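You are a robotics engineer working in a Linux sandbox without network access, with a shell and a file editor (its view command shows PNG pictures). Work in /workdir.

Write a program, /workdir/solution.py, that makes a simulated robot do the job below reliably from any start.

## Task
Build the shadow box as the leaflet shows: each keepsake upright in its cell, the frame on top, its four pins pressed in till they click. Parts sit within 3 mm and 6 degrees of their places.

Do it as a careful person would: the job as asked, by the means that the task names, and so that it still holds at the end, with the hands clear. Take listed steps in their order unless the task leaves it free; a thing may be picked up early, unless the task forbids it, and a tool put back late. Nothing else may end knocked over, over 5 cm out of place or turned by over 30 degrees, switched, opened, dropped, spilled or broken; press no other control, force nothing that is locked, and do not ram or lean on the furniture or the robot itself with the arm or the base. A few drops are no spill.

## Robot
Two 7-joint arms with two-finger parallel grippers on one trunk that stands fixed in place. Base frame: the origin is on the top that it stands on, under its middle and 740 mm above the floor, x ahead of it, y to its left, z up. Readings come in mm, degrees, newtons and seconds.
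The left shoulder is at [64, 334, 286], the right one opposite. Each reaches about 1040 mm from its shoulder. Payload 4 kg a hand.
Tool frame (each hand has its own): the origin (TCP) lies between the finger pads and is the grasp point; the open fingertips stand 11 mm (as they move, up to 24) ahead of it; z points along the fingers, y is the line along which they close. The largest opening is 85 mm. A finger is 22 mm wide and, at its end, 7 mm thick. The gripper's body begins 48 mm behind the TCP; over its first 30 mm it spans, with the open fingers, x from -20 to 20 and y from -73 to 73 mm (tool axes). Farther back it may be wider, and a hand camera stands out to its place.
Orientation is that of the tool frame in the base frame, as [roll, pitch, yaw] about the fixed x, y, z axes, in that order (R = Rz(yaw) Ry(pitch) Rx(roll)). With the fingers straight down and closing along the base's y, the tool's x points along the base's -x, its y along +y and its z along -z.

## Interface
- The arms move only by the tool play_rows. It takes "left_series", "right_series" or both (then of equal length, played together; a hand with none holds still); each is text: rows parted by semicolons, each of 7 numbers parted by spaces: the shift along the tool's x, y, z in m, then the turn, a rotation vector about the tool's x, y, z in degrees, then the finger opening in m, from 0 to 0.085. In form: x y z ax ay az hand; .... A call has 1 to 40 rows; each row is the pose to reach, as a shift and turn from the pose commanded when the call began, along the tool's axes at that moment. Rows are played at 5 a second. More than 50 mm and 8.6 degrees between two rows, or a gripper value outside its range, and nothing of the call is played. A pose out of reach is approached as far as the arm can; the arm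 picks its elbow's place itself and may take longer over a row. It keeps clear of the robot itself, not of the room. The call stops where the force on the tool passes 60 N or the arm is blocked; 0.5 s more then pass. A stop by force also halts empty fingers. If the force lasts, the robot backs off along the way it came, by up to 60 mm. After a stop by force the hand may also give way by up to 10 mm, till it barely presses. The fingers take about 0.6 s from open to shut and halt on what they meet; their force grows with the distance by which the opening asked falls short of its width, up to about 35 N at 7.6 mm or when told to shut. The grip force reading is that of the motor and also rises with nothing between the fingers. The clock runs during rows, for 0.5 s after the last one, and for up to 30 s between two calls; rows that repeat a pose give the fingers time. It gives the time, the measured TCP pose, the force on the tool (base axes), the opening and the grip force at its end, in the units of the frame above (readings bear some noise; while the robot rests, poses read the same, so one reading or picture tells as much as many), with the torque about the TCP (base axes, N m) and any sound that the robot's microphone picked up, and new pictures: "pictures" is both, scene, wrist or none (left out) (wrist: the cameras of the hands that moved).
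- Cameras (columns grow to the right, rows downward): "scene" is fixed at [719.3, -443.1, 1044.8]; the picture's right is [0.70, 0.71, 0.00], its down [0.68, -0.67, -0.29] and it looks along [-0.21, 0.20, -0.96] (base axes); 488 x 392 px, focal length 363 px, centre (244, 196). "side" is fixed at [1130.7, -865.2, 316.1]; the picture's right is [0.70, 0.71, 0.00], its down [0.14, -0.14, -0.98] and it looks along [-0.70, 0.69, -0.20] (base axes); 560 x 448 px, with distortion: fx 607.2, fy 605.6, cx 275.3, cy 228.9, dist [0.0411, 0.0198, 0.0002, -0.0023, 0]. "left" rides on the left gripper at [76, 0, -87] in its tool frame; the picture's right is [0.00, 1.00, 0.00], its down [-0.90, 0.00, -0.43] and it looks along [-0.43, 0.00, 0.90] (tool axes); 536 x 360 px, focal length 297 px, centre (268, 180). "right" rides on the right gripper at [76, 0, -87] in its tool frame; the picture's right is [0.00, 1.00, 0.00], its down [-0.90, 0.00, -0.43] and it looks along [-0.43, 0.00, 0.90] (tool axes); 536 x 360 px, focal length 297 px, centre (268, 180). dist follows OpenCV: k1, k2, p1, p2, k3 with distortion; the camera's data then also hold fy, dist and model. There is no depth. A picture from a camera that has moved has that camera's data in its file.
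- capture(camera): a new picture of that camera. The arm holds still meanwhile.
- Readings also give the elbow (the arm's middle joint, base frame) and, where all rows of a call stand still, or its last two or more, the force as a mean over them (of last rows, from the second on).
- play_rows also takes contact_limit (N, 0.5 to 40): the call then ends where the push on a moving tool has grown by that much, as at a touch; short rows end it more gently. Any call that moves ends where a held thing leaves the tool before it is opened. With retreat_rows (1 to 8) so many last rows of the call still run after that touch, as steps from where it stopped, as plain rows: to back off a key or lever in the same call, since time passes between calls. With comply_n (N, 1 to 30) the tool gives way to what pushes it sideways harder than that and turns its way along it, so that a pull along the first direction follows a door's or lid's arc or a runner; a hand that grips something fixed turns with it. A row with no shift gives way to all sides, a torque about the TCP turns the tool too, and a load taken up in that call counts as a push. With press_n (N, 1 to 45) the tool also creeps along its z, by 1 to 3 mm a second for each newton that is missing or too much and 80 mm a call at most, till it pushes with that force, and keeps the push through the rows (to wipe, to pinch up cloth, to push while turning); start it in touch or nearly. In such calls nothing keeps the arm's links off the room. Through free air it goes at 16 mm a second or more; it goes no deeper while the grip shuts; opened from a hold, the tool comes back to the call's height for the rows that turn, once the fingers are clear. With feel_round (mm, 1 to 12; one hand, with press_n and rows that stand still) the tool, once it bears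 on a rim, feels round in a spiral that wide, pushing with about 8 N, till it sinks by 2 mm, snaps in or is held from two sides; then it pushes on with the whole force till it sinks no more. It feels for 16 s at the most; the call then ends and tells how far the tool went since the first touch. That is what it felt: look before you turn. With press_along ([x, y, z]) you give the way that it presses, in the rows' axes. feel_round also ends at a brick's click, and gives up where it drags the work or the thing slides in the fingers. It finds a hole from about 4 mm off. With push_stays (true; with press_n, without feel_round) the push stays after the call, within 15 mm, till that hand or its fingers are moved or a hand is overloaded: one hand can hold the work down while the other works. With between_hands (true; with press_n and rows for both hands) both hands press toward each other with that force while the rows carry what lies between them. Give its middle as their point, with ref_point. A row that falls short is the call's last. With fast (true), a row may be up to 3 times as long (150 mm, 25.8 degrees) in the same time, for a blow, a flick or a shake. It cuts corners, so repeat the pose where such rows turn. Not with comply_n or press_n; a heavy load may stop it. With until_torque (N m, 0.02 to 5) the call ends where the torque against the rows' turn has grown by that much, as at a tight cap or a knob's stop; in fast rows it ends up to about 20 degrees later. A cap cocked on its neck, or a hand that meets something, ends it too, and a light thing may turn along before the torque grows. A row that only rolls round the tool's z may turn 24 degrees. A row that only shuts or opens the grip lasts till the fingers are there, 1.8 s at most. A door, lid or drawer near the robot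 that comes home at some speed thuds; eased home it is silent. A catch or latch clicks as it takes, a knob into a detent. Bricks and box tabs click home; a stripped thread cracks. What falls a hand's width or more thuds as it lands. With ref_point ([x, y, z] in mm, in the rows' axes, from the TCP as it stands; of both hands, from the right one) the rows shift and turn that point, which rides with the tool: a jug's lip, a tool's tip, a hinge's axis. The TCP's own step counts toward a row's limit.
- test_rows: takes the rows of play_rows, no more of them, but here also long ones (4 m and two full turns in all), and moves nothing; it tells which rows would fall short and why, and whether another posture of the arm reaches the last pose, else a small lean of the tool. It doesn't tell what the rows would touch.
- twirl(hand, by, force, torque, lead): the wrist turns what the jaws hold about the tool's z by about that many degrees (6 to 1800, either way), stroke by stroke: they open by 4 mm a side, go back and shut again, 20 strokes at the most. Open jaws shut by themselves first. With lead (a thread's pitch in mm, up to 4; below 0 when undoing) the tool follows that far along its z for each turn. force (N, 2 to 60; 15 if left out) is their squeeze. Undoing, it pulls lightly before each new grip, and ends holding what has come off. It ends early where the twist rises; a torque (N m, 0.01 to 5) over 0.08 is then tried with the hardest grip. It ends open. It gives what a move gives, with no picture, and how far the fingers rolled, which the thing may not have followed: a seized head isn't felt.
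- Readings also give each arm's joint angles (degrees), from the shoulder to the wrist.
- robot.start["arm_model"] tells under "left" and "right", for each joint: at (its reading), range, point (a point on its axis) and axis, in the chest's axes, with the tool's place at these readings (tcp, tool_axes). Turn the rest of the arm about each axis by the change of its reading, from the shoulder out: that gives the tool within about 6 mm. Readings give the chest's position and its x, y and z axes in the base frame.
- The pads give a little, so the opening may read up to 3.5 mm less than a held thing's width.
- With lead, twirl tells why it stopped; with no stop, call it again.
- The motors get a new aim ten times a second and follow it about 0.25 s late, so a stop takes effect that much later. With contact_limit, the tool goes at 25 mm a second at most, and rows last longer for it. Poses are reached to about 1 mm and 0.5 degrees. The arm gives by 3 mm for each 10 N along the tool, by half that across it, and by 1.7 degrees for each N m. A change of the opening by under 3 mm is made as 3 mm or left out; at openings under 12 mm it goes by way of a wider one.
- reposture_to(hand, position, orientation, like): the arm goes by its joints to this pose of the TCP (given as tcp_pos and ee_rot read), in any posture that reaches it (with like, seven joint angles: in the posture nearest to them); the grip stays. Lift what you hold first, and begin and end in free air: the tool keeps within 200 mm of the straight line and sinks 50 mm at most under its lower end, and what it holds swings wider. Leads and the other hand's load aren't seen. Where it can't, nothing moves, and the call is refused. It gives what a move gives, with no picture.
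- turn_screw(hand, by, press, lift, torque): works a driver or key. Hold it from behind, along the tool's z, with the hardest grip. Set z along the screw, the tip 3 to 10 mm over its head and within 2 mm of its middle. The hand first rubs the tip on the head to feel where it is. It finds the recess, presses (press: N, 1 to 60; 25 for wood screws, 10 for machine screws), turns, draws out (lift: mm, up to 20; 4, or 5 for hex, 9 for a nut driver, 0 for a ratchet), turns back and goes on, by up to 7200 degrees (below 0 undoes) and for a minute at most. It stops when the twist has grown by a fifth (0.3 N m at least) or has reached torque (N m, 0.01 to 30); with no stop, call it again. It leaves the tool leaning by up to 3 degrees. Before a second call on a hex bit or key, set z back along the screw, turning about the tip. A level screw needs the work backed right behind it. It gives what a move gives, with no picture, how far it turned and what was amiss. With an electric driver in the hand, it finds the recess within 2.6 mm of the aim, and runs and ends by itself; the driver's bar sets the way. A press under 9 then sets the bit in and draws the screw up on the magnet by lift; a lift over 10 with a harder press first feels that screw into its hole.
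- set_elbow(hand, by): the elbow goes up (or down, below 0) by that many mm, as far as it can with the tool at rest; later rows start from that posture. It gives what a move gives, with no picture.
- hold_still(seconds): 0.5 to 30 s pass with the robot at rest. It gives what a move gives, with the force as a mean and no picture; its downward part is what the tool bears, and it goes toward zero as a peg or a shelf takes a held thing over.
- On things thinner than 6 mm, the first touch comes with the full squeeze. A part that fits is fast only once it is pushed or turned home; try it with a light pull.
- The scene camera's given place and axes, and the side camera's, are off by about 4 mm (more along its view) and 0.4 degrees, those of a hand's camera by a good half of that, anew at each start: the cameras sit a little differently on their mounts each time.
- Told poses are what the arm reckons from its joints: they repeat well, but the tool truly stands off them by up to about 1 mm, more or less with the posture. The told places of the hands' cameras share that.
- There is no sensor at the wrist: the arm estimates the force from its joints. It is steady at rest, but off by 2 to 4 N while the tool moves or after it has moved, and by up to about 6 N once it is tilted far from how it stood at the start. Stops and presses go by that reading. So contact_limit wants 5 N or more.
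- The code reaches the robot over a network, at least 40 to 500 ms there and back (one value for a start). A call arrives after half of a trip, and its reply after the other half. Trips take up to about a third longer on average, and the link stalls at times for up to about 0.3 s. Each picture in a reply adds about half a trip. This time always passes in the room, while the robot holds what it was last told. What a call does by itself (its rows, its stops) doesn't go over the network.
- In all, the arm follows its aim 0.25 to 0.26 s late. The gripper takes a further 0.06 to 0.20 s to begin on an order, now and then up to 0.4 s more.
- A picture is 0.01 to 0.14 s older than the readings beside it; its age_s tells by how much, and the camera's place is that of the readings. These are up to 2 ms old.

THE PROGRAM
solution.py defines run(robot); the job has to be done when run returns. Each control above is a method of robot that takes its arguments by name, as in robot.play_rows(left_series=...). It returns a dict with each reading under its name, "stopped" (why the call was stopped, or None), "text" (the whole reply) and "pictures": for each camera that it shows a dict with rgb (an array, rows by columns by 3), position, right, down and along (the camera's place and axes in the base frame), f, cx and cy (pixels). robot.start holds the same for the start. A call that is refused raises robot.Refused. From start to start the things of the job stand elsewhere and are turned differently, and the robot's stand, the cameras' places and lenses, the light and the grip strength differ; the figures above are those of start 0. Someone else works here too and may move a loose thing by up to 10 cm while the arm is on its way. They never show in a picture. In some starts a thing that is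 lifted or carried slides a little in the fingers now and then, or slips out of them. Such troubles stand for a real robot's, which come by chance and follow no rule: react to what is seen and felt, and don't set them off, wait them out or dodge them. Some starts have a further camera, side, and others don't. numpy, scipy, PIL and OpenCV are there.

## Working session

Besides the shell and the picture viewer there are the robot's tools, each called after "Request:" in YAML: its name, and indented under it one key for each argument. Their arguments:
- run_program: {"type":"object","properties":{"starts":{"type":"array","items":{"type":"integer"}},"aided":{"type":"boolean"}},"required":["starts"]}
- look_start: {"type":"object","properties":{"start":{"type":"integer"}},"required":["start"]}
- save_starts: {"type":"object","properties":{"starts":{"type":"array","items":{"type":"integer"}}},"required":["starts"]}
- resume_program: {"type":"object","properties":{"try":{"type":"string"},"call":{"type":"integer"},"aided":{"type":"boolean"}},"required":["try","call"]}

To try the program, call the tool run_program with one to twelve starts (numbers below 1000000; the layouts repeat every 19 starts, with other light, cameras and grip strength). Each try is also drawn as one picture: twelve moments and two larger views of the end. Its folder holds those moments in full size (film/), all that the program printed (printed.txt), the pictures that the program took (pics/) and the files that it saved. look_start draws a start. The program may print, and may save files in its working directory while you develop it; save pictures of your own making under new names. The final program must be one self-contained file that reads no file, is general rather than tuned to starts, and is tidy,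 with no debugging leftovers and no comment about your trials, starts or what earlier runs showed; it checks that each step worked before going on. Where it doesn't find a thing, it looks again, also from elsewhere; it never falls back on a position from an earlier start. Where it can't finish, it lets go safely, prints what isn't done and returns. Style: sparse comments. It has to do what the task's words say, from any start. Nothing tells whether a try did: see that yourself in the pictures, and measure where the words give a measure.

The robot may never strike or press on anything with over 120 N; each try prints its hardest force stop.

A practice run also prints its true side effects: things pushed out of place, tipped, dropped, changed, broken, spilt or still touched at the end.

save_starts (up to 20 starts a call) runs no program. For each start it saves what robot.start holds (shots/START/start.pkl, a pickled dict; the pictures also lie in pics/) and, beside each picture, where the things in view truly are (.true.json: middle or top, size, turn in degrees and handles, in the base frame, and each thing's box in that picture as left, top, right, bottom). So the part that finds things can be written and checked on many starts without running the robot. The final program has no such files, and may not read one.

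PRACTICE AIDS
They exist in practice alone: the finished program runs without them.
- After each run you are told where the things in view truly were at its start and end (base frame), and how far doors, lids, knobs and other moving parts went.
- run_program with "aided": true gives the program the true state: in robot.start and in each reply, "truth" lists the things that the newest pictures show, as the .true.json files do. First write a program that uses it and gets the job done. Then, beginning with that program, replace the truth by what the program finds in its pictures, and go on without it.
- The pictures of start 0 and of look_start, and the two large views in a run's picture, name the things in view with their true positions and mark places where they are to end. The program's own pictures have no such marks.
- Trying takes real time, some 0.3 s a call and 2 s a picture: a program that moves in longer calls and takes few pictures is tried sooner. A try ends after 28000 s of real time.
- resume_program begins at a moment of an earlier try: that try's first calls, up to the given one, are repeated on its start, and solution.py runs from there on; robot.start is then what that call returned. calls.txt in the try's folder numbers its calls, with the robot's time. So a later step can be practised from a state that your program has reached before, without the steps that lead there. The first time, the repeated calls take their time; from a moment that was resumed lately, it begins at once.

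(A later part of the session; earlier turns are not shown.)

Request:
run_program:
  starts: [72,73,74,75,76,77,78,79,80,81,82,83]

```text
start 72: the program ran to its end; ended at 1058 s after 573 calls; force stops 0; side effects: none; picture: runs/065_start72/film.png
truly, at the start (base frame, mm): keepsake case middle [505.0, -192.0, 18.0], turned 0.0 degrees; lighthouse tile middle [248.0, -205.0, 19.0], turned -3.0 degrees; star tile middle [441.0, -56.0, 9.0], turned -45.0 degrees; boat tile middle [163.0, -282.0, 18.0], turned 3.0 degrees; compass tile middle [163.0, -128.0, 17.0], turned -1.0 degrees; heart tile middle [355.0, -320.0, 17.0], turned -25.0 degrees; bottle tile middle [226.0, 29.0, 10.0], turned 173.0 degrees; house tile middle [248.0, -282.0, 18.0], turned 1.0 degrees; photo tile middle [328.0, -169.0, 17.0], turned -53.0 degrees; spool tile middle [163.0, -205.0, 20.0], turned 0.0 degrees; long divider middle [735.0, -314.0, 17.0], turned -4.0 degrees; short divider middle [740.0, -248.0, 17.0], turned -4.0 degrees; long divider middle [737.0, -281.0, 17.0], turned -4.0 degrees; short divider middle [742.0, -215.0, 17.0], turned -4.0 degrees; glazed frame middle [749.0, -105.0, 20.0], turned -4.0 degrees; corner pin middle [221.0, -74.0, 14.0], turned -121.0 degrees
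truly, at the end (base frame, mm): keepsake case middle [516.0, -190.0, 18.0], turned 1.0 degrees; lighthouse tile middle [456.0, -141.0, 17.0], turned 1.0 degrees; star tile middle [514.0, -139.0, 15.0], turned 2.0 degrees; boat tile middle [573.0, -139.0, 16.0], turned 1.0 degrees; compass tile middle [457.0, -191.0, 15.0], turned 1.0 degrees; heart tile middle [516.0, -190.0, 16.0], turned 2.0 degrees; bottle tile middle [574.0, -189.0, 16.0], turned 1.0 degrees; house tile middle [459.0, -241.0, 16.0], turned 1.0 degrees; photo tile middle [517.0, -241.0, 15.0], turned 3.0 degrees; spool tile middle [576.0, -240.0, 18.0], turned 0.0 degrees; long divider middle [517.0, -216.0, 19.0], turned 1.0 degrees; short divider middle [545.0, -189.0, 19.0], turned -89.0 degrees; long divider middle [515.0, -165.0, 19.0], turned 1.0 degrees; short divider middle [486.0, -190.0, 19.0], turned -89.0 degrees; glazed frame middle [516.0, -190.0, 41.0], turned 1.0 degrees; corner pin middle [422.0, -111.0, 45.0], turned -21.0 degrees
The shadow box is built.

start 73: the program ran to its end; ended at 638 s after 352 calls; force stops 0; side effects: none; picture: runs/065_start73/film.png
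truly, at the start (base frame, mm): keepsake case middle [563.0, -182.0, 18.0], turned -2.0 degrees; lighthouse tile middle [298.0, -205.0, 19.0], turned -3.0 degrees; star tile middle [402.0, -76.0, 19.0], turned 19.0 degrees; boat tile middle [192.0, -304.0, 18.0], turned -64.0 degrees; compass tile middle [266.0, -115.0, 17.0], turned -31.0 degrees; heart tile middle [383.0, -282.0, 18.0], turned 2.0 degrees; bottle tile middle [310.0, 5.0, 10.0], turned -103.0 degrees; house tile middle [310.0, -307.0, 18.0], turned 93.0 degrees; photo tile middle [407.0, -205.0, 17.0], turned -176.0 degrees; spool tile middle [213.0, -205.0, 20.0], turned 0.0 degrees; long divider middle [792.0, -318.0, 17.0], turned 0.0 degrees; short divider middle [792.0, -252.0, 17.0], turned 0.0 degrees; long divider middle [792.0, -285.0, 17.0], turned 0.0 degrees; short divider middle [792.0, -219.0, 17.0], turned 0.0 degrees; glazed frame middle [793.0, -108.0, 20.0], turned 0.0 degrees; corner pin middle [168.0, -72.0, 9.0], turned 176.0 degrees
truly, at the end (base frame, mm): keepsake case middle [560.0, -200.0, 18.0], turned 3.0 degrees; lighthouse tile middle [499.0, -154.0, 17.0], turned 4.0 degrees; star tile middle [552.0, -151.0, 72.0], turned -3.0 degrees; boat tile middle [282.0, -283.0, 22.0], turned -101.0 degrees; compass tile middle [404.0, -134.0, 44.0], turned -54.0 degrees; heart tile middle [443.0, -328.0, 49.0], turned -20.0 degrees; bottle tile middle [310.0, 5.0, 10.0], turned -103.0 degrees; house tile middle [369.0, -325.0, 37.0], turned 69.0 degrees; photo tile middle [491.0, -265.0, 58.0], turned 161.0 degrees; spool tile middle [109.0, -251.0, 12.0], turned -9.0 degrees; long divider middle [562.0, -226.0, 19.0], turned 3.0 degrees; short divider middle [590.0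, -199.0, 19.0], turned 93.0 degrees; long divider middle [559.0, -175.0, 19.0], turned 3.0 degrees; short divider middle [531.0, -202.0, 19.0], turned 93.0 degrees; glazed frame middle [793.0, -109.0, 20.0], turned 0.0 degrees; corner pin middle [147.0, -86.0, 6.0], turned -138.0 degrees
the star: it slipped out of the fingers
the star: it is no longer where it was
the star: it is no longer where it was
the star: it slipped out of the fingers
the star: the case is not to be seen
the star: the case is not to be seen
Not done: the star, the boat, the compass, the heart, the bottle, the house, the photo, the spool, the frame, a pin, a pin, a pin, a pin

start 74: the program ran to its end; ended at 1284 s after 693 calls; force stops 0; side effects: none; picture: runs/065_start74/film.png
truly, at the start (base frame, mm): keepsake case middle [505.0, -192.0, 18.0], turned 0.0 degrees; lighthouse tile middle [253.0, -196.0, 19.0], turned -2.0 degrees; star tile middle [337.0, -118.0, 17.0], turned 1.0 degrees; boat tile middle [179.0, -303.0, 18.0], turned -32.0 degrees; compass tile middle [167.0, -120.0, 17.0], turned 0.0 degrees; heart tile middle [363.0, -261.0, 18.0], turned 90.0 degrees; bottle tile middle [252.0, -119.0, 18.0], turned -1.0 degrees; house tile middle [254.0, -273.0, 18.0], turned 2.0 degrees; photo tile middle [338.0, -195.0, 17.0], turned -2.0 degrees; spool tile middle [108.0, -211.0, 17.0], turned 157.0 degrees; long divider middle [746.0, -339.0, 17.0], turned 0.0 degrees; short divider middle [746.0, -273.0, 17.0], turned 0.0 degrees; long divider middle [746.0, -306.0, 17.0], turned 0.0 degrees; short divider middle [746.0, -240.0, 17.0], turned 0.0 degrees; glazed frame middle [742.0, -107.0, 20.0], turned -22.0 degrees; corner pin middle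 [197.0, -68.0, 14.0], turned -136.0 degrees
truly, at the end (base frame, mm): keepsake case middle [507.0, -187.0, 18.0], turned 1.0 degrees; lighthouse tile middle [446.0, -138.0, 17.0], turned 1.0 degrees; star tile middle [506.0, -137.0, 15.0], turned 2.0 degrees; boat tile middle [565.0, -136.0, 16.0], turned 1.0 degrees; compass tile middle [449.0, -188.0, 15.0], turned 2.0 degrees; heart tile middle [507.0, -187.0, 16.0], turned 1.0 degrees; bottle tile middle [566.0, -186.0, 16.0], turned 1.0 degrees; house tile middle [450.0, -239.0, 16.0], turned 1.0 degrees; photo tile middle [508.0, -237.0, 15.0], turned 1.0 degrees; spool tile middle [567.0, -237.0, 18.0], turned -178.0 degrees; long divider middle [508.0, -213.0, 19.0], turned 1.0 degrees; short divider middle [537.0, -187.0, 19.0], turned 91.0 degrees; long divider middle [507.0, -162.0, 19.0], turned 1.0 degrees; short divider middle [478.0, -188.0, 19.0], turned 91.0 degrees; glazed frame middle [508.0, -187.0, 41.0], turned 1.0 degrees; corner pin middle [599.0, -105.0, 44.0], turned -58.0 degrees
the star: its place cannot be made out
a pin: it is no longer where it was
a pin: it is no longer where it was
The shadow box is built.

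start 75: the program ran to its end; ended at 320 s after 158 calls; force stops 0; side effects: none; picture: runs/065_start75/film.png
truly, at the start (base frame, mm): keepsake case middle [502.0, -246.0, 18.0], turned 102.0 degrees; lighthouse tile middle [259.0, -202.0, 19.0], turned -108.0 degrees; star tile middle [475.0, -59.0, 9.0], turned 137.0 degrees; boat tile middle [178.0, -317.0, 18.0], turned 176.0 degrees; compass tile middle [156.0, -105.0, 17.0], turned -71.0 degrees; heart tile middle [333.0, -282.0, 18.0], turned 2.0 degrees; bottle tile middle [296.0, -98.0, 18.0], turned 8.0 degrees; house tile middle [248.0, -282.0, 18.0], turned 1.0 degrees; photo tile middle [337.0, -168.0, 17.0], turned -87.0 degrees; spool tile middle [173.0, -215.0, 20.0], turned 112.0 degrees; long divider middle [748.0, -346.0, 17.0], turned 2.0 degrees; short divider middle [745.0, -280.0, 17.0], turned 2.0 degrees; long divider middle [747.0, -313.0, 17.0], turned 2.0 degrees; short divider middle [744.0, -247.0, 17.0], turned 2.0 degrees; glazed frame middle [740.0, -136.0, 20.0], turned 2.0 degrees; corner pin middle [211.0, -79.0, 15.0], turned -180.0 degrees
truly, at the end (base frame, mm): keepsake case middle [503.0, -244.0, 18.0], turned 102.0 degrees; lighthouse tile middle [259.0, -202.0, 19.0], turned -108.0 degrees; star tile middle [475.0, -59.0, 9.0], turned 137.0 degrees; boat tile middle [178.0, -317.0, 18.0], turned 176.0 degrees; compass tile middle [156.0, -105.0, 17.0], turned -71.0 degrees; heart tile middle [333.0, -282.0, 18.0], turned 2.0 degrees; bottle tile middle [296.0, -98.0, 18.0], turned 8.0 degrees; house tile middle [248.0, -282.0, 18.0], turned 1.0 degrees; photo tile middle [337.0, -168.0, 17.0], turned -87.0 degrees; spool tile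 middle [173.0, -215.0, 20.0], turned 112.0 degrees; long divider middle [749.0, -358.0, 14.0], turned 2.0 degrees; short divider middle [745.0, -279.0, 17.0], turned 2.0 degrees; long divider middle [478.0, -249.0, 19.0], turned -78.0 degrees; short divider middle [744.0, -246.0, 17.0], turned 2.0 degrees; glazed frame middle [740.0, -136.0, 20.0], turned 2.0 degrees; corner pin middle [211.0, -79.0, 15.0], turned -180.0 degrees
a long divider: it slipped out of the fingers
a long divider: it is not to be seen
a long divider: it is not to be seen
a long divider: it is not to be seen
a long divider: it is not to be seen
a long divider: it is not to be seen
Not done: a long divider, a short divider, a short divider, the lighthouse, the star, the boat, the compass, the heart, the bottle, the house, the photo, the spool, the frame, a pin, a pin, a pin, a pin

start 76: the program ran to its end; ended at 1389 s after 632 calls; force stops 0; side effects: none; picture: runs/065_start76/film.png
truly, at the start (base frame, mm): keepsake case middle [508.0, -192.0, 18.0], turned 0.0 degrees; lighthouse tile middle [239.0, -167.0, 19.0], turned -72.0 degrees; star tile middle [349.0, -108.0, 17.0], turned -5.0 degrees; boat tile middle [150.0, -320.0, 17.0], turned 105.0 degrees; compass tile middle [163.0, -128.0, 17.0], turned -1.0 degrees; heart tile middle [333.0, -282.0, 18.0], turned 2.0 degrees; bottle tile middle [196.0, 47.0, 10.0], turned -98.0 degrees; house tile middle [242.0, -296.0, 18.0], turned -141.0 degrees; photo tile middle [333.0, -205.0, 17.0], turned -3.0 degrees; spool tile middle [130.0, -228.0, 20.0], turned -99.0 degrees; long divider middle [746.0, -340.0, 17.0], turned 0.0 degrees; short divider middle [746.0, -274.0, 17.0], turned 0.0 degrees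; long divider middle [746.0, -307.0, 17.0], turned 0.0 degrees; short divider middle [746.0, -241.0, 17.0], turned 0.0 degrees; glazed frame middle [737.0, -95.0, 20.0], turned -7.0 degrees; corner pin middle [142.0, -74.0, 15.0], turned 168.0 degrees
truly, at the end (base frame, mm): keepsake case middle [515.0, -191.0, 18.0], turned 4.0 degrees; lighthouse tile middle [453.0, -144.0, 17.0], turned 5.0 degrees; star tile middle [511.0, -140.0, 15.0], turned 4.0 degrees; boat tile middle [570.0, -138.0, 16.0], turned 4.0 degrees; compass tile middle [456.0, -195.0, 15.0], turned 4.0 degrees; heart tile middle [514.0, -191.0, 16.0], turned 3.0 degrees; bottle tile middle [573.0, -188.0, 16.0], turned 3.0 degrees; house tile middle [459.0, -245.0, 16.0], turned 3.0 degrees; photo tile middle [518.0, -242.0, 15.0], turned 5.0 degrees; spool tile middle [576.0, -238.0, 18.0], turned -177.0 degrees; long divider middle [516.0, -217.0, 19.0], turned 4.0 degrees; short divider middle [544.0, -190.0, 19.0], turned -86.0 degrees; long divider middle [513.0, -166.0, 19.0], turned 4.0 degrees; short divider middle [485.0, -193.0, 19.0], turned -86.0 degrees; glazed frame middle [515.0, -191.0, 41.0], turned 3.0 degrees; corner pin middle [603.0, -105.0, 44.0], turned -36.0 degrees
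The shadow box is built.

start 77: the program ran to its end; ended at 1285 s after 715 calls; force stops 0; side effects: none; picture: runs/065_start77/film.png
truly, at the start (base frame, mm): keepsake case middle [560.0, -181.0, 18.0], turned 91.0 degrees; lighthouse tile middle [298.0, -205.0, 19.0], turned -3.0 degrees; star tile middle [399.0, -105.0, 17.0], turned -150.0 degrees; boat tile middle [161.0, -321.0, 15.0], turned -164.0 degrees; compass tile middle [231.0, -104.0, 17.0], turned -93.0 degrees; heart tile middle [383.0, -282.0, 18.0], turned 2.0 degrees; bottle tile middle [298.0, -128.0, 18.0], turned -2.0 degrees; house tile middle [298.0, -282.0, 18.0], turned 1.0 degrees; photo tile middle [409.0, -200.0, 17.0], turned 167.0 degrees; spool tile middle [153.0, -219.0, 16.0], turned -90.0 degrees; long divider middle [778.0, -347.0, 17.0], turned -3.0 degrees; short divider middle [781.0, -281.0, 17.0], turned -3.0 degrees; long divider middle [779.0, -314.0, 17.0], turned -3.0 degrees; short divider middle [782.0, -248.0, 17.0], turned -3.0 degrees; glazed frame middle [782.0, -101.0, 20.0], turned -100.0 degrees; corner pin middle [172.0, -79.0, 15.0], turned -133.0 degrees
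truly, at the end (base frame, mm): keepsake case middle [542.0, -161.0, 18.0], turned 94.0 degrees; lighthouse tile middle [497.0, -223.0, 17.0], turned 94.0 degrees; star tile middle [493.0, -165.0, 15.0], turned 94.0 degrees; boat tile middle [487.0, -106.0, 16.0], turned 93.0 degrees; compass tile middle [547.0, -220.0, 15.0], turned 93.0 degrees; heart tile middle [543.0, -162.0, 16.0], turned 93.0 degrees; bottle tile middle [539.0, -103.0, 16.0], turned 94.0 degrees; house tile middle [598.0, -216.0, 16.0], turned 94.0 degrees; photo tile middle [593.0, -158.0, 15.0], turned 94.0 degrees; spool tile middle [589.0, -100.0, 18.0], turned 94.0 degrees; long divider middle [568.0, -160.0, 19.0], turned -86.0 degrees; short divider middle [545.0, -191.0, 19.0], turned 4.0 degrees; long divider middle [517.0, -163.0, 19.0], turned -86.0 degrees; short divider middle [540.0, -132.0, 19.0], turned 4.0 degrees; glazed frame middle [542.0, -161.0, 41.0], turned -86.0 degrees; corner pin middle [455.0, -74.0, 44.0], turned -42.0 degrees
a short divider: it slipped out of the fingers
the boat: it is out of reach
the spool: it slipped out of the fingers
the frame: it slipped out of the fingers
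The shadow box is built.

start 78: the program ran to its end; ended at 1764 s after 802 calls; force stops 0; side effects: none; picture: runs/065_start78/film.png
truly, at the start (base frame, mm): keepsake case middle [515.0, -172.0, 18.0], turned -82.0 degrees; lighthouse tile middle [248.0, -205.0, 19.0], turned -3.0 degrees; star tile middle [333.0, -128.0, 17.0], turned 0.0 degrees; boat tile middle [163.0, -282.0, 18.0], turned 3.0 degrees; compass tile middle [116.0, -83.0, 15.0], turned 39.0 degrees; heart tile middle [329.0, -305.0, 18.0], turned -169.0 degrees; bottle tile middle [181.0, 17.0, 10.0], turned -6.0 degrees; house tile middle [247.0, -320.0, 18.0], turned 38.0 degrees; photo tile middle [333.0, -205.0, 17.0], turned -3.0 degrees; spool tile middle [163.0, -205.0, 20.0], turned 0.0 degrees; long divider middle [758.0, -328.0, 17.0], turned 2.0 degrees; short divider middle [755.0, -262.0, 17.0], turned 2.0 degrees; long divider middle [756.0, -295.0, 17.0], turned 2.0 degrees; short divider middle [754.0, -229.0, 17.0], turned 2.0 degrees; glazed frame middle [749.0, -118.0, 20.0], turned 2.0 degrees; corner pin middle [112.0, -220.0, 6.0], turned -160.0 degrees
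truly, at the end (base frame, mm): keepsake case middle [498.0, -159.0, 18.0], turned -82.0 degrees; lighthouse tile middle [457.0, -223.0, 17.0], turned 98.0 degrees; star tile middle [448.0, -166.0, 15.0], turned 99.0 degrees; boat tile middle [440.0, -108.0, 16.0], turned 98.0 degrees; compass tile middle [508.0, -216.0, 15.0], turned 99.0 degrees; heart tile middle [500.0, -158.0, 16.0], turned 98.0 degrees; bottle tile middle [490.0, -101.0, 16.0], turned 98.0 degrees; house tile middle [558.0, -209.0, 16.0], turned 99.0 degrees; photo tile middle [549.0, -152.0, 15.0], turned 98.0 degrees; spool tile middle [540.0, -94.0, 18.0], turned 99.0 degrees; long divider middle [524.0, -155.0, 19.0], turned -82.0 degrees; short divider middle [494.0, -130.0, 19.0], turned 8.0 degrees; long divider middle [473.0, -163.0, 19.0], turned -82.0 degrees; short divider middle [503.0, -188.0, 19.0], turned 8.0 degrees; glazed frame middle [498.0, -158.0, 41.0], turned -82.0 degrees; corner pin middle [432.0, -262.0, 44.0], turned -32.0 degrees
a pin: something is in the way of the fingers
a pin: it was not gripped
a pin: it was not gripped
a pin: it was not gripped
The shadow box is built.

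start 79: the program ran to its end; ended at 1308 s after 712 calls; force stops 0; side effects: none; picture: runs/065_start79/film.png
truly, at the start (base frame, mm): keepsake case middle [497.0, -237.0, 18.0], turned -7.0 degrees; lighthouse tile middle [248.0, -205.0, 19.0], turned -3.0 degrees; star tile middle [333.0, -128.0, 17.0], turned 0.0 degrees; boat tile middle [163.0, -282.0, 18.0], turned 3.0 degrees; compass tile middle [113.0, -130.0, 15.0], turned 41.0 degrees; heart tile middle [335.0, -316.0, 18.0], turned 1.0 degrees; bottle tile middle [152.0, 10.0, 10.0], turned 28.0 degrees; house tile middle [248.0, -282.0, 18.0], turned 1.0 degrees; photo tile middle [333.0, -205.0, 17.0], turned -3.0 degrees; spool tile middle [163.0, -205.0, 20.0], turned 0.0 degrees; long divider middle [747.0, -343.0, 17.0], turned 0.0 degrees; short divider middle [747.0, -277.0, 17.0], turned 0.0 degrees; long divider middle [747.0, -310.0, 17.0], turned 0.0 degrees; short divider middle [747.0, -244.0, 17.0], turned 0.0 degrees; glazed frame middle [749.0, -95.0, 20.0], turned -1.0 degrees; corner pin middle [193.0, -129.0, 14.0], turned -35.0 degrees
truly, at the end (base frame, mm): keepsake case middle [507.0, -221.0, 18.0], turned -5.0 degrees; lighthouse tile middle [453.0, -166.0, 17.0], turned -5.0 degrees; star tile middle [511.0, -170.0, 15.0], turned -4.0 degrees; boat tile middle [570.0, -176.0, 16.0], turned -5.0 degrees; compass tile middle [448.0, -216.0, 15.0], turned -6.0 degrees; heart tile middle [506.0, -221.0, 16.0], turned -5.0 degrees; bottle tile middle [565.0, -226.0, 16.0], turned -6.0 degrees; house tile middle [445.0, -266.0, 16.0], turned -5.0 degrees; photo tile middle [502.0, -272.0, 15.0], turned -4.0 degrees; spool tile middle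 [560.0, -276.0, 18.0], turned -5.0 degrees; long divider middle [505.0, -246.0, 19.0], turned -5.0 degrees; short divider middle [536.0, -223.0, 19.0], turned 85.0 degrees; long divider middle [509.0, -196.0, 19.0], turned -5.0 degrees; short divider middle [478.0, -218.0, 19.0], turned 85.0 degrees; glazed frame middle [507.0, -221.0, 41.0], turned -5.0 degrees; corner pin middle [606.0, -148.0, 44.0], turned -65.0 degrees
a pin: something is in the way of the fingers
a pin: something is in the way of the fingers
a pin: something is in the way of the fingers
a pin: something is in the way of the fingers
The shadow box is built.

start 80: the program ran to its end; ended at 1527 s after 655 calls; force stops 0; side effects: none; picture: runs/065_start80/film.png
truly, at the start (base frame, mm): keepsake case middle [494.0, -288.0, 18.0], turned 0.0 degrees; lighthouse tile middle [248.0, -205.0, 19.0], turned -3.0 degrees; star tile middle [503.0, -97.0, 9.0], turned -178.0 degrees; boat tile middle [177.0, -282.0, 18.0], turned 97.0 degrees; compass tile middle [147.0, -110.0, 17.0], turned -112.0 degrees; heart tile middle [342.0, -300.0, 18.0], turned 28.0 degrees; bottle tile middle [195.0, 38.0, 10.0], turned 129.0 degrees; house tile middle [248.0, -282.0, 18.0], turned 1.0 degrees; photo tile middle [333.0, -205.0, 17.0], turned -3.0 degrees; spool tile middle [163.0, -205.0, 20.0], turned 0.0 degrees; long divider middle [736.0, -318.0, 17.0], turned -1.0 degrees; short divider middle [737.0, -252.0, 17.0], turned -1.0 degrees; long divider middle [736.0, -285.0, 17.0], turned -1.0 degrees; short divider middle [737.0, -219.0, 17.0], turned -1.0 degrees; glazed frame middle [740.0, -108.0, 20.0], turned -1.0 degrees; corner pin middle [217.0, -76.0, 15.0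], turned 33.0 degrees
truly, at the end (base frame, mm): keepsake case middle [500.0, -274.0, 18.0], turned 1.0 degrees; lighthouse tile middle [440.0, -225.0, 17.0], turned 1.0 degrees; star tile middle [499.0, -223.0, 15.0], turned 2.0 degrees; boat tile middle [557.0, -224.0, 16.0], turned 1.0 degrees; compass tile middle [441.0, -275.0, 15.0], turned 0.0 degrees; heart tile middle [500.0, -274.0, 16.0], turned 1.0 degrees; bottle tile middle [559.0, -273.0, 16.0], turned 0.0 degrees; house tile middle [442.0, -325.0, 16.0], turned 1.0 degrees; photo tile middle [500.0, -325.0, 15.0], turned 2.0 degrees; spool tile middle [559.0, -324.0, 18.0], turned -178.0 degrees; long divider middle [500.0, -299.0, 19.0], turned 1.0 degrees; short divider middle [529.0, -274.0, 19.0], turned -89.0 degrees; long divider middle [499.0, -249.0, 19.0], turned 1.0 degrees; short divider middle [470.0, -275.0, 19.0], turned -89.0 degrees; glazed frame middle [500.0, -275.0, 41.0], turned 1.0 degrees; corner pin middle [594.0, -354.0, 44.0], turned -136.0 degrees
The shadow box is built.

start 81: the program ran to its end; ended at 1425 s after 763 calls; force stops 0; side effects: sb lighthouse broken; picture: runs/065_start81/film.png
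truly, at the start (base frame, mm): keepsake case middle [496.0, -219.0, 18.0], turned -1.0 degrees; lighthouse tile middle [248.0, -205.0, 19.0], turned -3.0 degrees; star tile middle [333.0, -128.0, 17.0], turned 0.0 degrees; boat tile middle [165.0, -299.0, 18.0], turned 103.0 degrees; compass tile middle [138.0, -103.0, 17.0], turned -22.0 degrees; heart tile middle [333.0, -282.0, 18.0], turned 2.0 degrees; bottle tile middle [248.0, -128.0, 18.0], turned -2.0 degrees; house tile middle [248.0, -282.0, 18.0], turned 1.0 degrees; photo tile middle [333.0, -205.0, 17.0], turned -3.0 degrees; spool tile middle [117.0, -198.0, 19.0], turned 38.0 degrees; long divider middle [751.0, -328.0, 17.0], turned 1.0 degrees; short divider middle [750.0, -262.0, 17.0], turned 1.0 degrees; long divider middle [750.0, -295.0, 17.0], turned 1.0 degrees; short divider middle [749.0, -229.0, 17.0], turned 1.0 degrees; glazed frame middle [747.0, -118.0, 20.0], turned 1.0 degrees; corner pin middle [182.0, -238.0, 15.0], turned -174.0 degrees
truly, at the end (base frame, mm): keepsake case middle [518.0, -212.0, 18.0], turned -1.0 degrees; lighthouse tile middle [458.0, -159.0, 17.0], turned 0.0 degrees; star tile middle [519.0, -161.0, 15.0], turned -1.0 degrees; boat tile middle [577.0, -162.0, 16.0], turned -1.0 degrees; compass tile middle [459.0, -210.0, 15.0], turned -1.0 degrees; heart tile middle [518.0, -211.0, 16.0], turned -1.0 degrees; bottle tile middle [576.0, -213.0, 16.0], turned -2.0 degrees; house tile middle [458.0, -261.0, 16.0], turned -2.0 degrees; photo tile middle [517.0, -262.0, 15.0], turned 0.0 degrees; spool tile middle [575.0, -263.0, 18.0], turned 179.0 degrees; long divider middle [518.0, -186.0, 19.0], turned -1.0 degrees; short divider middle [547.0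, -212.0, 19.0], turned 89.0 degrees; long divider middle [517.0, -237.0, 19.0], turned -1.0 degrees; short divider middle [488.0, -211.0, 19.0], turned 89.0 degrees; glazed frame middle [518.0, -211.0, 41.0], turned -1.0 degrees; corner pin middle [427.0, -129.0, 44.0], turned -7.0 degrees
the lighthouse: it slipped out of the fingers
the lighthouse: it was not gripped
the lighthouse: it was not gripped
the lighthouse: it was not gripped
The shadow box is built.

start 82: the program ran to its end; ended at 1354 s after 740 calls; force stops 0; side effects: sb lighthouse broken; picture: runs/065_start82/film.png
truly, at the start (base frame, mm): keepsake case middle [555.0, -192.0, 18.0], turned 0.0 degrees; lighthouse tile middle [298.0, -205.0, 19.0], turned -3.0 degrees; star tile middle [414.0, -114.0, 17.0], turned 106.0 degrees; boat tile middle [191.0, -311.0, 18.0], turned -146.0 degrees; compass tile middle [274.0, -107.0, 17.0], turned 112.0 degrees; heart tile middle [383.0, -282.0, 18.0], turned 2.0 degrees; bottle tile middle [297.0, 30.0, 10.0], turned 70.0 degrees; house tile middle [298.0, -282.0, 18.0], turned 1.0 degrees; photo tile middle [409.0, -203.0, 17.0], turned -97.0 degrees; spool tile middle [193.0, -168.0, 20.0], turned 180.0 degrees; long divider middle [785.0, -331.0, 17.0], turned 0.0 degrees; short divider middle [785.0, -265.0, 17.0], turned 0.0 degrees; long divider middle [785.0, -298.0, 17.0], turned 0.0 degrees; short divider middle [785.0, -232.0, 17.0], turned 0.0 degrees; glazed frame middle [785.0, -121.0, 20.0], turned 0.0 degrees; corner pin middle [223.0, -52.0, 27.0], turned -90.0 degrees
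truly, at the end (base frame, mm): keepsake case middle [577.0, -198.0, 18.0], turned 2.0 degrees; lighthouse tile middle [517.0, -148.0, 17.0], turned 3.0 degrees; star tile middle [574.0, -147.0, 15.0], turned 2.0 degrees; boat tile middle [633.0, -146.0, 16.0], turned 2.0 degrees; compass tile middle [518.0, -200.0, 15.0], turned 2.0 degrees; heart tile middle [576.0, -197.0, 16.0], turned 2.0 degrees; bottle tile middle [635.0, -196.0, 16.0], turned 1.0 degrees; house tile middle [520.0, -251.0, 16.0], turned 2.0 degrees; photo tile middle [578.0, -248.0, 15.0], turned 2.0 degrees; spool tile middle [638.0, -246.0, 18.0], turned -179.0 degrees; long divider middle [577.0, -223.0, 19.0], turned 2.0 degrees; short divider middle [606.0, -197.0, 19.0], turned -88.0 degrees; long divider middle [576.0, -172.0, 19.0], turned 2.0 degrees; short divider middle [547.0, -199.0, 19.0], turned -88.0 degrees; glazed frame middle [577.0, -198.0, 41.0], turned 2.0 degrees; corner pin middle [667.0, -114.0, 44.0], turned 131.0 degrees
the frame: it does not sit in the case
the frame: it does not sit in the case
a pin: the right hand did not get where it was sent
a pin: it is no longer where it was
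a pin: something is in the way of the fingers
The shadow box is built.

start 83: the program ran to its end; ended at 1268 s after 731 calls; force stops 0; side effects: none; picture: runs/065_start83/film.png
truly, at the start (base frame, mm): keepsake case middle [548.0, -195.0, 18.0], turned -1.0 degrees; lighthouse tile middle [298.0, -205.0, 19.0], turned -3.0 degrees; star tile middle [383.0, -128.0, 17.0], turned 0.0 degrees; boat tile middle [165.0, -293.0, 16.0], turned 51.0 degrees; compass tile middle [286.0, -117.0, 17.0], turned -38.0 degrees; heart tile middle [376.0, -319.0, 17.0], turned -148.0 degrees; bottle tile middle [190.0, 20.0, 10.0], turned -96.0 degrees; house tile middle [298.0, -282.0, 18.0], turned 1.0 degrees; photo tile middle [383.0, -205.0, 17.0], turned -3.0 degrees; spool tile middle [213.0, -205.0, 20.0], turned 0.0 degrees; long divider middle [792.0, -317.0, 17.0], turned -1.0 degrees; short divider middle [793.0, -251.0, 17.0], turned -1.0 degrees; long divider middle [793.0, -284.0, 17.0], turned -1.0 degrees; short divider middle [794.0, -218.0, 17.0], turned -1.0 degrees; glazed frame middle [795.0, -107.0, 20.0], turned -1.0 degrees; corner pin middle [157.0, -179.0, 7.0], turned 142.0 degrees
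truly, at the end (base frame, mm): keepsake case middle [557.0, -179.0, 18.0], turned 0.0 degrees; lighthouse tile middle [497.0, -128.0, 17.0], turned -1.0 degrees; star tile middle [557.0, -128.0, 15.0], turned 0.0 degrees; boat tile middle [615.0, -129.0, 16.0], turned 0.0 degrees; compass tile middle [498.0, -178.0, 15.0], turned 0.0 degrees; heart tile middle [556.0, -179.0, 16.0], turned -2.0 degrees; bottle tile middle [616.0, -179.0, 16.0], turned 1.0 degrees; house tile middle [497.0, -228.0, 16.0], turned -1.0 degrees; photo tile middle [555.0, -229.0, 15.0], turned 1.0 degrees; spool tile middle [615.0, -231.0, 18.0], turned -180.0 degrees; long divider middle [556.0, -204.0, 19.0], turned 0.0 degrees; short divider middle [586.0, -179.0, 19.0], turned 90.0 degrees; long divider middle [556.0, -153.0, 19.0], turned 0.0 degrees; short divider middle [527.0, -178.0, 19.0], turned 90.0 degrees; glazed frame middle [557.0, -179.0, 41.0], turned 0.0 degrees; corner pin middle [649.0, -260.0, 44.0], turned -79.0 degrees
a short divider: it slipped out of the fingers
the boat: it is no longer where it was
a pin: it slipped out of the fingers
The shadow box is built.
```

```bash
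cd /workdir && cat pl.sh && ls runs/065_start81 && grep -n -i "crack\|broke" runs/065_start8[12]/trace.txt runs/065_start8[12]/log.txt runs/065_start8[12]/calls.txt | head -20; grep -n "cp " runs/065_start81/log.txt | head -30
```

```text
# pl.sh run from to : compact log
sed -n "$2,$3p" runs/$1/log.txt | grep -v "case moved\|^board\|test_rows\|recover at\|pins \[\]" | sed -E 's/ err \[[^]]*\]//; s/stopped in row.*/STOP/; s/ +/ /g; s/\/(look_at|hover|scan)//; s/ call / c/' | cut -c1-170 | awk '/^ #/{printf "%s",$0; next} {print}'
calls.txt
cp_0.pkl
cp_1.pkl
cp_10.pkl
cp_11.pkl
cp_12.pkl
cp_13.pkl
cp_14.pkl
cp_15.pkl
cp_16.pkl
cp_17.pkl
cp_18.pkl
cp_19.pkl
cp_2.pkl
cp_20.pkl
cp_21.pkl
cp_3.pkl
cp_4.pkl
cp_5.pkl
cp_6.pkl
cp_7.pkl
cp_8.pkl
cp_9.pkl
film
film.png
log.txt
pics
printed.txt
solution.py
trace.txt
views.pkl
runs/065_start81/trace.txt:134:166 311.3 left at [ 247.6 -212.4   35.3] rot [179.9, -0.4, -92.9] q [65.6 52.4 -9.4 77.8  9.4 50.2 15.5] F [ 0.9  1.3 -1. ] w 17.2 ['heard: crack', 'stopped in row 3 (left hand): the held thing left the tool; the commanded pose is now the measured one']
runs/065_start82/trace.txt:154:191 342.9 right at [ 298.5 -209.8   36.8] rot [-179.9, -10.0, -93.3] q [  53.1   32.4   23.4  134.9  -11.5   21.2 -114.7] F [-0.9 -0.7 -0.6] w 17.7 ['heard: crack', 'stopped in row 3 (right hand): the held thing left the tool; the commanded pose is now the measured one']
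runs/065_start81/log.txt:115:   recover at [ 247.6 -212.4   35.3] err [ 0. -0.  0. -0.  0. -0.] F [ 0.9  1.3 -1. ] w 17.20 stopped in row 3 (left hand): the held thing left the tool; the comman ['heard: crack']
8:    cp 21 call 15
17:    cp 20 call 30
26:    cp 19 call 45
30:    cp 18 call 45
47:    cp 17 call 69
64:    cp 16 call 94
91:    cp 15 call 131
108:    cp 14 call 155
186:    cp 13 call 271
201:    cp 12 call 292
224:    cp 11 call 331
240:    cp 10 call 349
255:    cp 9 call 369
270:    cp 8 call 389
285:    cp 7 call 409
306:    cp 6 call 433
333:    cp 5 call 479
348:    cp 4 call 500
402:    cp 3 call 580
425:    cp 2 call 614
473:    cp 1 call 692
511:    cp 0 call 761
```

```bash
cd /workdir && cat src/f_job.py | sed -n 1,300p
```

```text
# ---------------------------------------------------------------- the job

class Job(Bench):

    def __init__(self, robot):
        super().__init__(robot)
        self.rack, self.lengthwise = None, -0.5
        self.pressed = self.laid = 0

    def steps(self):
        return [("finding the case", self.begin),
                ("setting up the left camera", partial(self.calibrate, self.left)),
                ("setting up the right camera", partial(self.calibrate, self.right)),
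                ("finding the kit", self.survey),
                *(("a long divider", partial(self.fit_divider, LONG, shift(0, y))) for y in (GROOVE_Y, -GROOVE_Y)),
                *(("a short divider", partial(self.fit_divider, SHORT, shift(x) @ turn(z=90))) for x in (GROOVE_X, -GROOVE_X)),
                *(("the " + tile.name, partial(self.fit_tile, tile, cell)) for tile, cell in zip(TILES, CELLS)),
                ("the frame", self.fit_frame),
                *(("a pin", self.fit_pin) for _ in HOLES)]

    def begin(self):
        self.left.move(at_height(self.left.aim, 380))
        self.left.reposture(PARKED["left"])
        self.right.reposture(READY["right"])
        self.working = self.right
        self.find_case()
        self.find_board([self.views[0], self.views[1]])

    def survey(self):
        list(self.scan([k for k in range(4) if k not in self.views]))
        self.find_board([self.views[0], self.views[1]])
        racks = search(RACK, [self.views[2], self.views[3]], BENCH, RACK_TOP - 8, 2., range(-90, 90, 3))
        self.rack = np.median([T[:3, 3] for T in racks], 0)
        log('rack', self.rack)

    # ---- dividers

    def find_divider(self, length):
        for yaw, distance in ((270, 220), (90, 220), (270, 320), (90, 320)):
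            view = self.look_at(self.rack, distance, [yaw], -3, 150)
            self.mask(view, self.rack)
            found = standing_dividers(view, around(shift(*self.rack), distance / 2))
            log('dividers', [(n, info(T)) for n, T in found])
            for n, T in found:
                if n == length and not covers(Box(self.case, 99, 87), T[:3, 3]):
                    return T
        raise Setback("it is not to be seen")

    def fit_divider(self, length, slot):
        arm, part = self.right, Divider(length)
        self.use(arm)
        standing = self.find_divider(length)
        grasp = shift(length / 2 - 75, 0, -11) @ pointing(180, 20) @ shift(z=-fingertip(3))
        standing = min((standing @ turn(z=a) for a in (0, 180)), key=lambda T: self.effort(arm, T @ grasp))
        arm.travel(raised(standing @ grasp, 30), self.carry, 18)
        fit = Fit(Divider(length, 18), [arm.look()], standing, [1, 2, .1, .1, .1, 1])
        log('  seen', between(standing, fit.pose), fit.share, fit.count)
        if fit.share < 0.35:
            raise Setback("it is no longer where it was")
        self.take(fit.pose @ grasp, 3, 15, bulky=True)
        arm.move(raised(arm.aim, 14), stride=6)
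        slot = min((slot @ turn(z=a) for a in (0, 180)),
                   key=lambda S: self.effort(arm, self.case @ S @ grasp) + abs(between(standing, self.case @ S)[5]) / 180)
        held = inv(grasp)
        for attempt in range(6):
            held = self.square_up(held, pose(slot[:3, 3] * 3.16, slot[:3, :3]))
            held = self.hover(slot @ shift(-5, 7, 32), held, part)
            if self.lower_divider(self.case @ slot @ shift(self.lengthwise), held, (-1) ** attempt):
                return self.release(16)
            pitch = between(arm.aim, arm.at)[4]
            if abs(pitch) > 0.35:
                self.lengthwise = np.clip(self.lengthwise - 0.8 * np.sign(pitch), -2.5, 2.5)
            arm.move(at_height(arm.aim, self.carry), stride=4)
        raise Setback("it does not go into its grooves")

    def square_up(self, held, wall):
        """Presses the divider flat on a wall of the case, as it may have slid or turned in the fingers."""
        arm = self.working
        self.hover(wall @ shift(z=26 + 18), held)
        if arm.move(self.case @ wall @ shift(z=26 - 12) @ inv(held), stride=3, contact_limit=12):
            raise Setback("it does not come down on the case")
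        st(arm, 'on wall %.1f' % ((arm.at @ held)[2, 3] - RIM - 26))
        pressed = raised(arm.aim, -4)
        arm.play([pressed @ shift(z=18) @ turn(y=a) @ shift(z=-18) for a in (0, 2.4, 2.4, -2, -2, 1.5, 1.5, -1, -1, .5, 0, 0)])
        st(arm, 'rocked %.1f' % ((arm.at @ held)[2, 3] - RIM - 26))
        arm.play([raised(arm.at, -0.7)] * 2)
        st(arm, 'eased %.1f' % ((arm.at @ held)[2, 3] - RIM - 26))
        held = inv(arm.at) @ levelled(arm.at @ held, RIM + 26)
        arm.move(raised(arm.aim, 7), stride=4)
        return held

    def lower_divider(self, slot, held, side):
        """Rolled, one bottom edge finds both grooves and draws the loose case into line."""
        arm = self.working

        def tool(across, height, roll):
            return slot @ shift(0, side * across, height) @ turn(-side * roll) @ shift(0, -side * 1.5, 26) @ inv(held)

        arm.move(tool(-0.3, 2, 14))
        arm.through([tool(0.3, -1.5, 14), tool(3, -2.2, 14), tool(3, -2.6, 7), tool(2.6, -3.6, 0)], 0.8, 1.5)
        st(arm, 'entered')
        if arm.at[2, 3] - arm.aim[2, 3] > 1.8:
            return False
        arm.through([tool(1.9, -6, 0)], 0.8, 1.5)
        arm.move(tool(1.9, -31.5, 0), stride=2, contact_limit=8)
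        st(arm, 'down %.1f' % ((arm.at @ held)[2, 3] - WALL))
        return (arm.at @ held)[2, 3] < WALL + 1.5

    # ---- tiles

    def best_of(self, fits):
        """Score and pose of a tile's best match; it counts less if it floats, or where a close look found nothing."""
        def score(fit):
            gap = min(p[2] - self.level(p) for p in apply(fit.pose, Tile.bodies[0]))
            missed = any(apart(fit.pose, T) < 15 for T in self.false)
            return fit.score / (1 + (max(0, gap - 3) / 4) ** 2) * (0.6 if missed else 1)

        return max(((score(fit), fit.pose) for fit in fits), key=lambda match: match[0], default=(0, None))

    def locate(self, tile):
        """From the views at hand, or else in the free cells and then all over the bench."""
        slack = [5, 5, 1, 1, 1, 8]
        score, T = self.best_of(fit for view in self.views.values() for fit in tile.spot(view, BENCH, [9], 2., slack))
        log('  located', info(T) if score else None, score)
        if score > 0.4:
            return T
        self.use(self.right)
        view, fits = self.look_at_case(230), []
        for cell in CELLS[TILES.index(tile):]:
            if tile.likest([view], tile.both_ways(self.case @ cell))[0] > 0.5 and (T := self.inspect(tile, cell)) is not None:
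                return T
        for view in chain([view], self.scan((0, 2, 4, 1, 5, 3))):
            fits += tile.spot(view, BENCH, [9, 36], 2., slack)
            score, T = self.best_of(fits)
            log('  located', info(T), score)
            if score > 0.45:
                break
        if score < 0.22:
            raise Setback("it is not to be seen")
        return T

    def takes(self, tile, T):
        for arm, grasp in product((self.right, self.left), tile.grasps):
            cost = grasp.cost + 0.5 * (arm is self.left) + 0.3 * (arm is not self.working) + self.effort(arm, T @ grasp.pose)
            if cost < np.inf:
                yield cost + self.clash(T @ grasp.pose, grasp.width + 8), arm, grasp

    def setting(self, arm, grasp, cell):
        """The cost of setting a tile in the cell with this grasp, and the tool's poses for it."""
        goals = [self.case @ P @ grasp.pose for P in (entry(cell, 0, 0, 10), cell)]
        return fouling(cell, cell @ grasp.pose, grasp.width + 4) / 10 + max(self.effort(arm, T) for T in goals), goals

    def ways_to_cell(self, tile, cell, T):
        options = []
        for cost, arm, grasp in self.takes(tile, T):
            effort, goals = self.setting(arm, grasp, cell)
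            options.append((cost + effort, arm, grasp, [T @ grasp.pose] + goals))
        return options

    def afloat(self, T, view):
        """A plate that a grip has narrowed looks farther away, as if it had sunk into its ground."""
        z = min(self.level(p) for p in apply(T, Tile.bodies[0])) + 2.5
        return T if T[2, 3] > z - 1.5 else flat(*view.point_at(view.project(T[:3, 3]), z), yaw_of(T))

    def see_tile(self, tile, T):
        """The tile's pose in a fresh view from close by, where it was last seen at T."""
        view, slack, in_case = self.working.look(), [3, 3, 4, 8, 8, 6], self.level(T[:3, 3]) == self.case[2, 3]
        self.mask(view, T[:3, 3])
        self.false = [P for P in self.false if apart(P, T) > 15]
        fits = [tile.match([view], T, slack)]
        if self.best_of(fits)[0] < 0.6:
            fits += tile.spot(view, around(T, 70), [T[2, 3] - 5, T[2, 3] + 3], 1., slack)
        score, seen = self.best_of(fits)
        log('  seen', info(seen), score)
        if score > (0.25 if in_case else 0.48):
            return tile.nearest(seen if in_case else self.afloat(seen, view), T)
        if in_case and tile.likest([view], [T])[0] > 0.6:
            return T
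        self.false.append(T)
        raise Setback("it is no longer where it was")

    def take_tile(self, tile, T, ways):
        """Takes the tile by the best of the ways that there are from its pose; tells the grasp and the tool's goal."""
        for _ in range(5):
            grasp, goals = self.choose(ways(T))
            arm, over = self.working, raised(goals[0], 35)
            arm.travel(over, self.carry if apart(over, arm.aim) > 30 else 0, 70)
            before, T = T, self.see_tile(tile, T)
            change = between(before, T)
            if norm(change[:3]) < 5 and norm(change[3:]) < 5:
                play = next((play for play in (12, 8) if self.clash(T @ grasp.pose, grasp.width + play) == 0), 5)
                self.take(T @ grasp.pose, grasp.width, play, tile.squeeze)
                return grasp, goals[-1]
        raise Setback("its place cannot be made out")

    def bring_near(self, tile, cell, T):
        """A tile that no hand takes to its cell with ease is first laid out on the board. Tells its pose."""
        direct = min((way[0] for way in self.ways_to_cell(tile, cell, T)), default=np.inf) + len(self.failed)
        if direct < 4:
            return T
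        spots = self.bare_spots(next(self.scan([0])), 42)
        easy = sorted(((grasp.cost + self.setting(arm, grasp, cell)[0], arm, grasp)
                       for arm, grasp in product((self.right, self.left), tile.grasps)), key=lambda way: way[0])[:6]
        ends = [(min(cost + self.effort(arm, P @ grasp.pose) for cost, arm, grasp in easy), P)
                for P in (flat(x, y, z + 2.5, yaw) for (x, y, z), yaw in product(spots, range(0, 360, 30)))]

        def ways(T):
            return self.transfers(T, self.takes(tile, T), ends)

        log('  relay', direct, min((way[0] for way in ways(T)), default=np.inf), np.array(spots).round().tolist())
        if min((way[0] for way in ways(T)), default=np.inf) > direct - 1:
            return T
        grasp, goal = self.take_tile(tile, T, ways)
        self.lay(goal)
        return goal @ inv(grasp.pose)

    def set_tile(self, tile, cell, grasp):
        """One corner dips into the cell and slides into the cell's corner; the tile is levelled there and lowered."""
        def tool(place, opening=grasp.width):
            T = place @ inv(held)
            return self.case @ raised(T, fouling(cell, T, opening))

        arm, held = self.working, inv(grasp.pose)
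        for _ in range(5):
            held = self.hover(entry(cell, -3.5, 13, 10), held, tile)
            arm.move(tool(entry(cell, -3.5, 3, 10)), stride=3)
            arm.through([tool(entry(cell, *stop)) for stop in ((-3.5, -6.5, 10), (3.5, -6.5, 10), (2, -6.5, 10), (2, -7, 0))], 1.5, 2)
            st(arm, 'entered')
            if arm.at[2, 3] - arm.aim[2, 3] < 2:
                low = at_height(entry(cell, 2, 0, 0), cell[2, 3] + 0.5) @ inv(held)
                drop = fouling(cell, raised(cell, 0.5) @ inv(held), grasp.width + 4)
                goal = self.case @ raised(low, min(drop, 16))
                arm.move(goal, stride=3, contact_limit=6)
                st(arm, 'down %.0f, short by %.1f' % (drop, arm.at[2, 3] - goal[2, 3]))
                if (arm.at @ held)[2, 3] < max(WALL - 12, (goal @ held)[2, 3] + 3):
                    return self.release(grasp.width + 4)
            arm.move(raised(arm.aim, 22), stride=3)
        raise Setback("it does not go into its cell")

    def inspect(self, tile, cell):
        """The pose in which the tile has come to rest in this cell, or None."""
        view = self.look_at((self.case @ cell)[:3, 3], 170)
        if not self.see_case(view):
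            self.regain_case(view)
            view = self.look_at((self.case @ cell)[:3, 3], 170)
        likeness, T = tile.in_cell(view, self.case @ cell)
        log('  rests', between(self.case @ cell, T), likeness)
        return T if likeness > 0.5 else None

    def fit_tile(self, tile, cell):
        def seated(T):
            return norm(between(self.case @ cell, tile.nearest(T, self.case @ cell))) < 6

        T = self.locate(tile)
        for _ in range(3):
            if not seated(T):
                T = self.bring_near(tile, cell, T)
                self.set_tile(tile, cell, self.take_tile(tile, T, partial(self.ways_to_cell, tile, cell))[0])
            T = self.inspect(tile, cell)
            if T is None:
                break
            if seated(T):
                return
        raise Setback("it does not lie flat in its cell")

    # ---- frame

    def find_frame(self):
        for view in self.scan((3, 2, 0, 4)):
            fit = FRAME.spot(view, BENCH, (27, 49, 15))
            log('frame', info(fit.pose), fit.score)
            if fit.score > 0.4:
                self.use(self.right)
                view = self.look_at(fit.pose[:3, 3], 265, lean=15, row=140)
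                fit = FRAME.near(view, FRAME.match(view, fit.pose, [4, 4, 3, 2, 2, 3]).pose)
                log('frame', info(fit.pose), fit.score)
                if fit.score > 0.4:
                    return view, fit.pose
        raise Setback("it is not to be seen")

    def take_frame(self):
        """Takes the frame by one rail; tells the grasp and the frame's seat in the case's axes."""
        view, T = self.find_frame()
        arm, options = self.right, []
        for grasp, a in product(FRAME.grasps, (0, 180)):
            goals = [T @ grasp.pose, self.case @ flat(0, 0, 12, a) @ grasp.pose]
            cost = grasp.cost + sum(self.effort(arm, goal) for goal in goals) + self.clash(goals[0], 27)
            options.append((cost + norm(between(*goals)[3:]) / 90, arm, grasp, goals))
        grasp, goals = self.choose(options)
        arm.travel(raised(goals[0], 25), self.carry, 85)
        close = arm.look()
        if Fit(FRAME, [close], T, [1, 1, .5, .2, .2, .5]).share < 0.5:
            raise Setback("it is no longer where it was")
        self.take(Fit(FRAME, [close, view], T, [2, 2, 1, .5, .5, 2]).pose @ grasp.pose, grasp.width, 11, bulky=True)
        return grasp, inv(self.case) @ goals[1] @ inv(grasp.pose)

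    def fit_frame(self):
        """Tilted a little, one corner of the lip finds its corner of the case first."""
```

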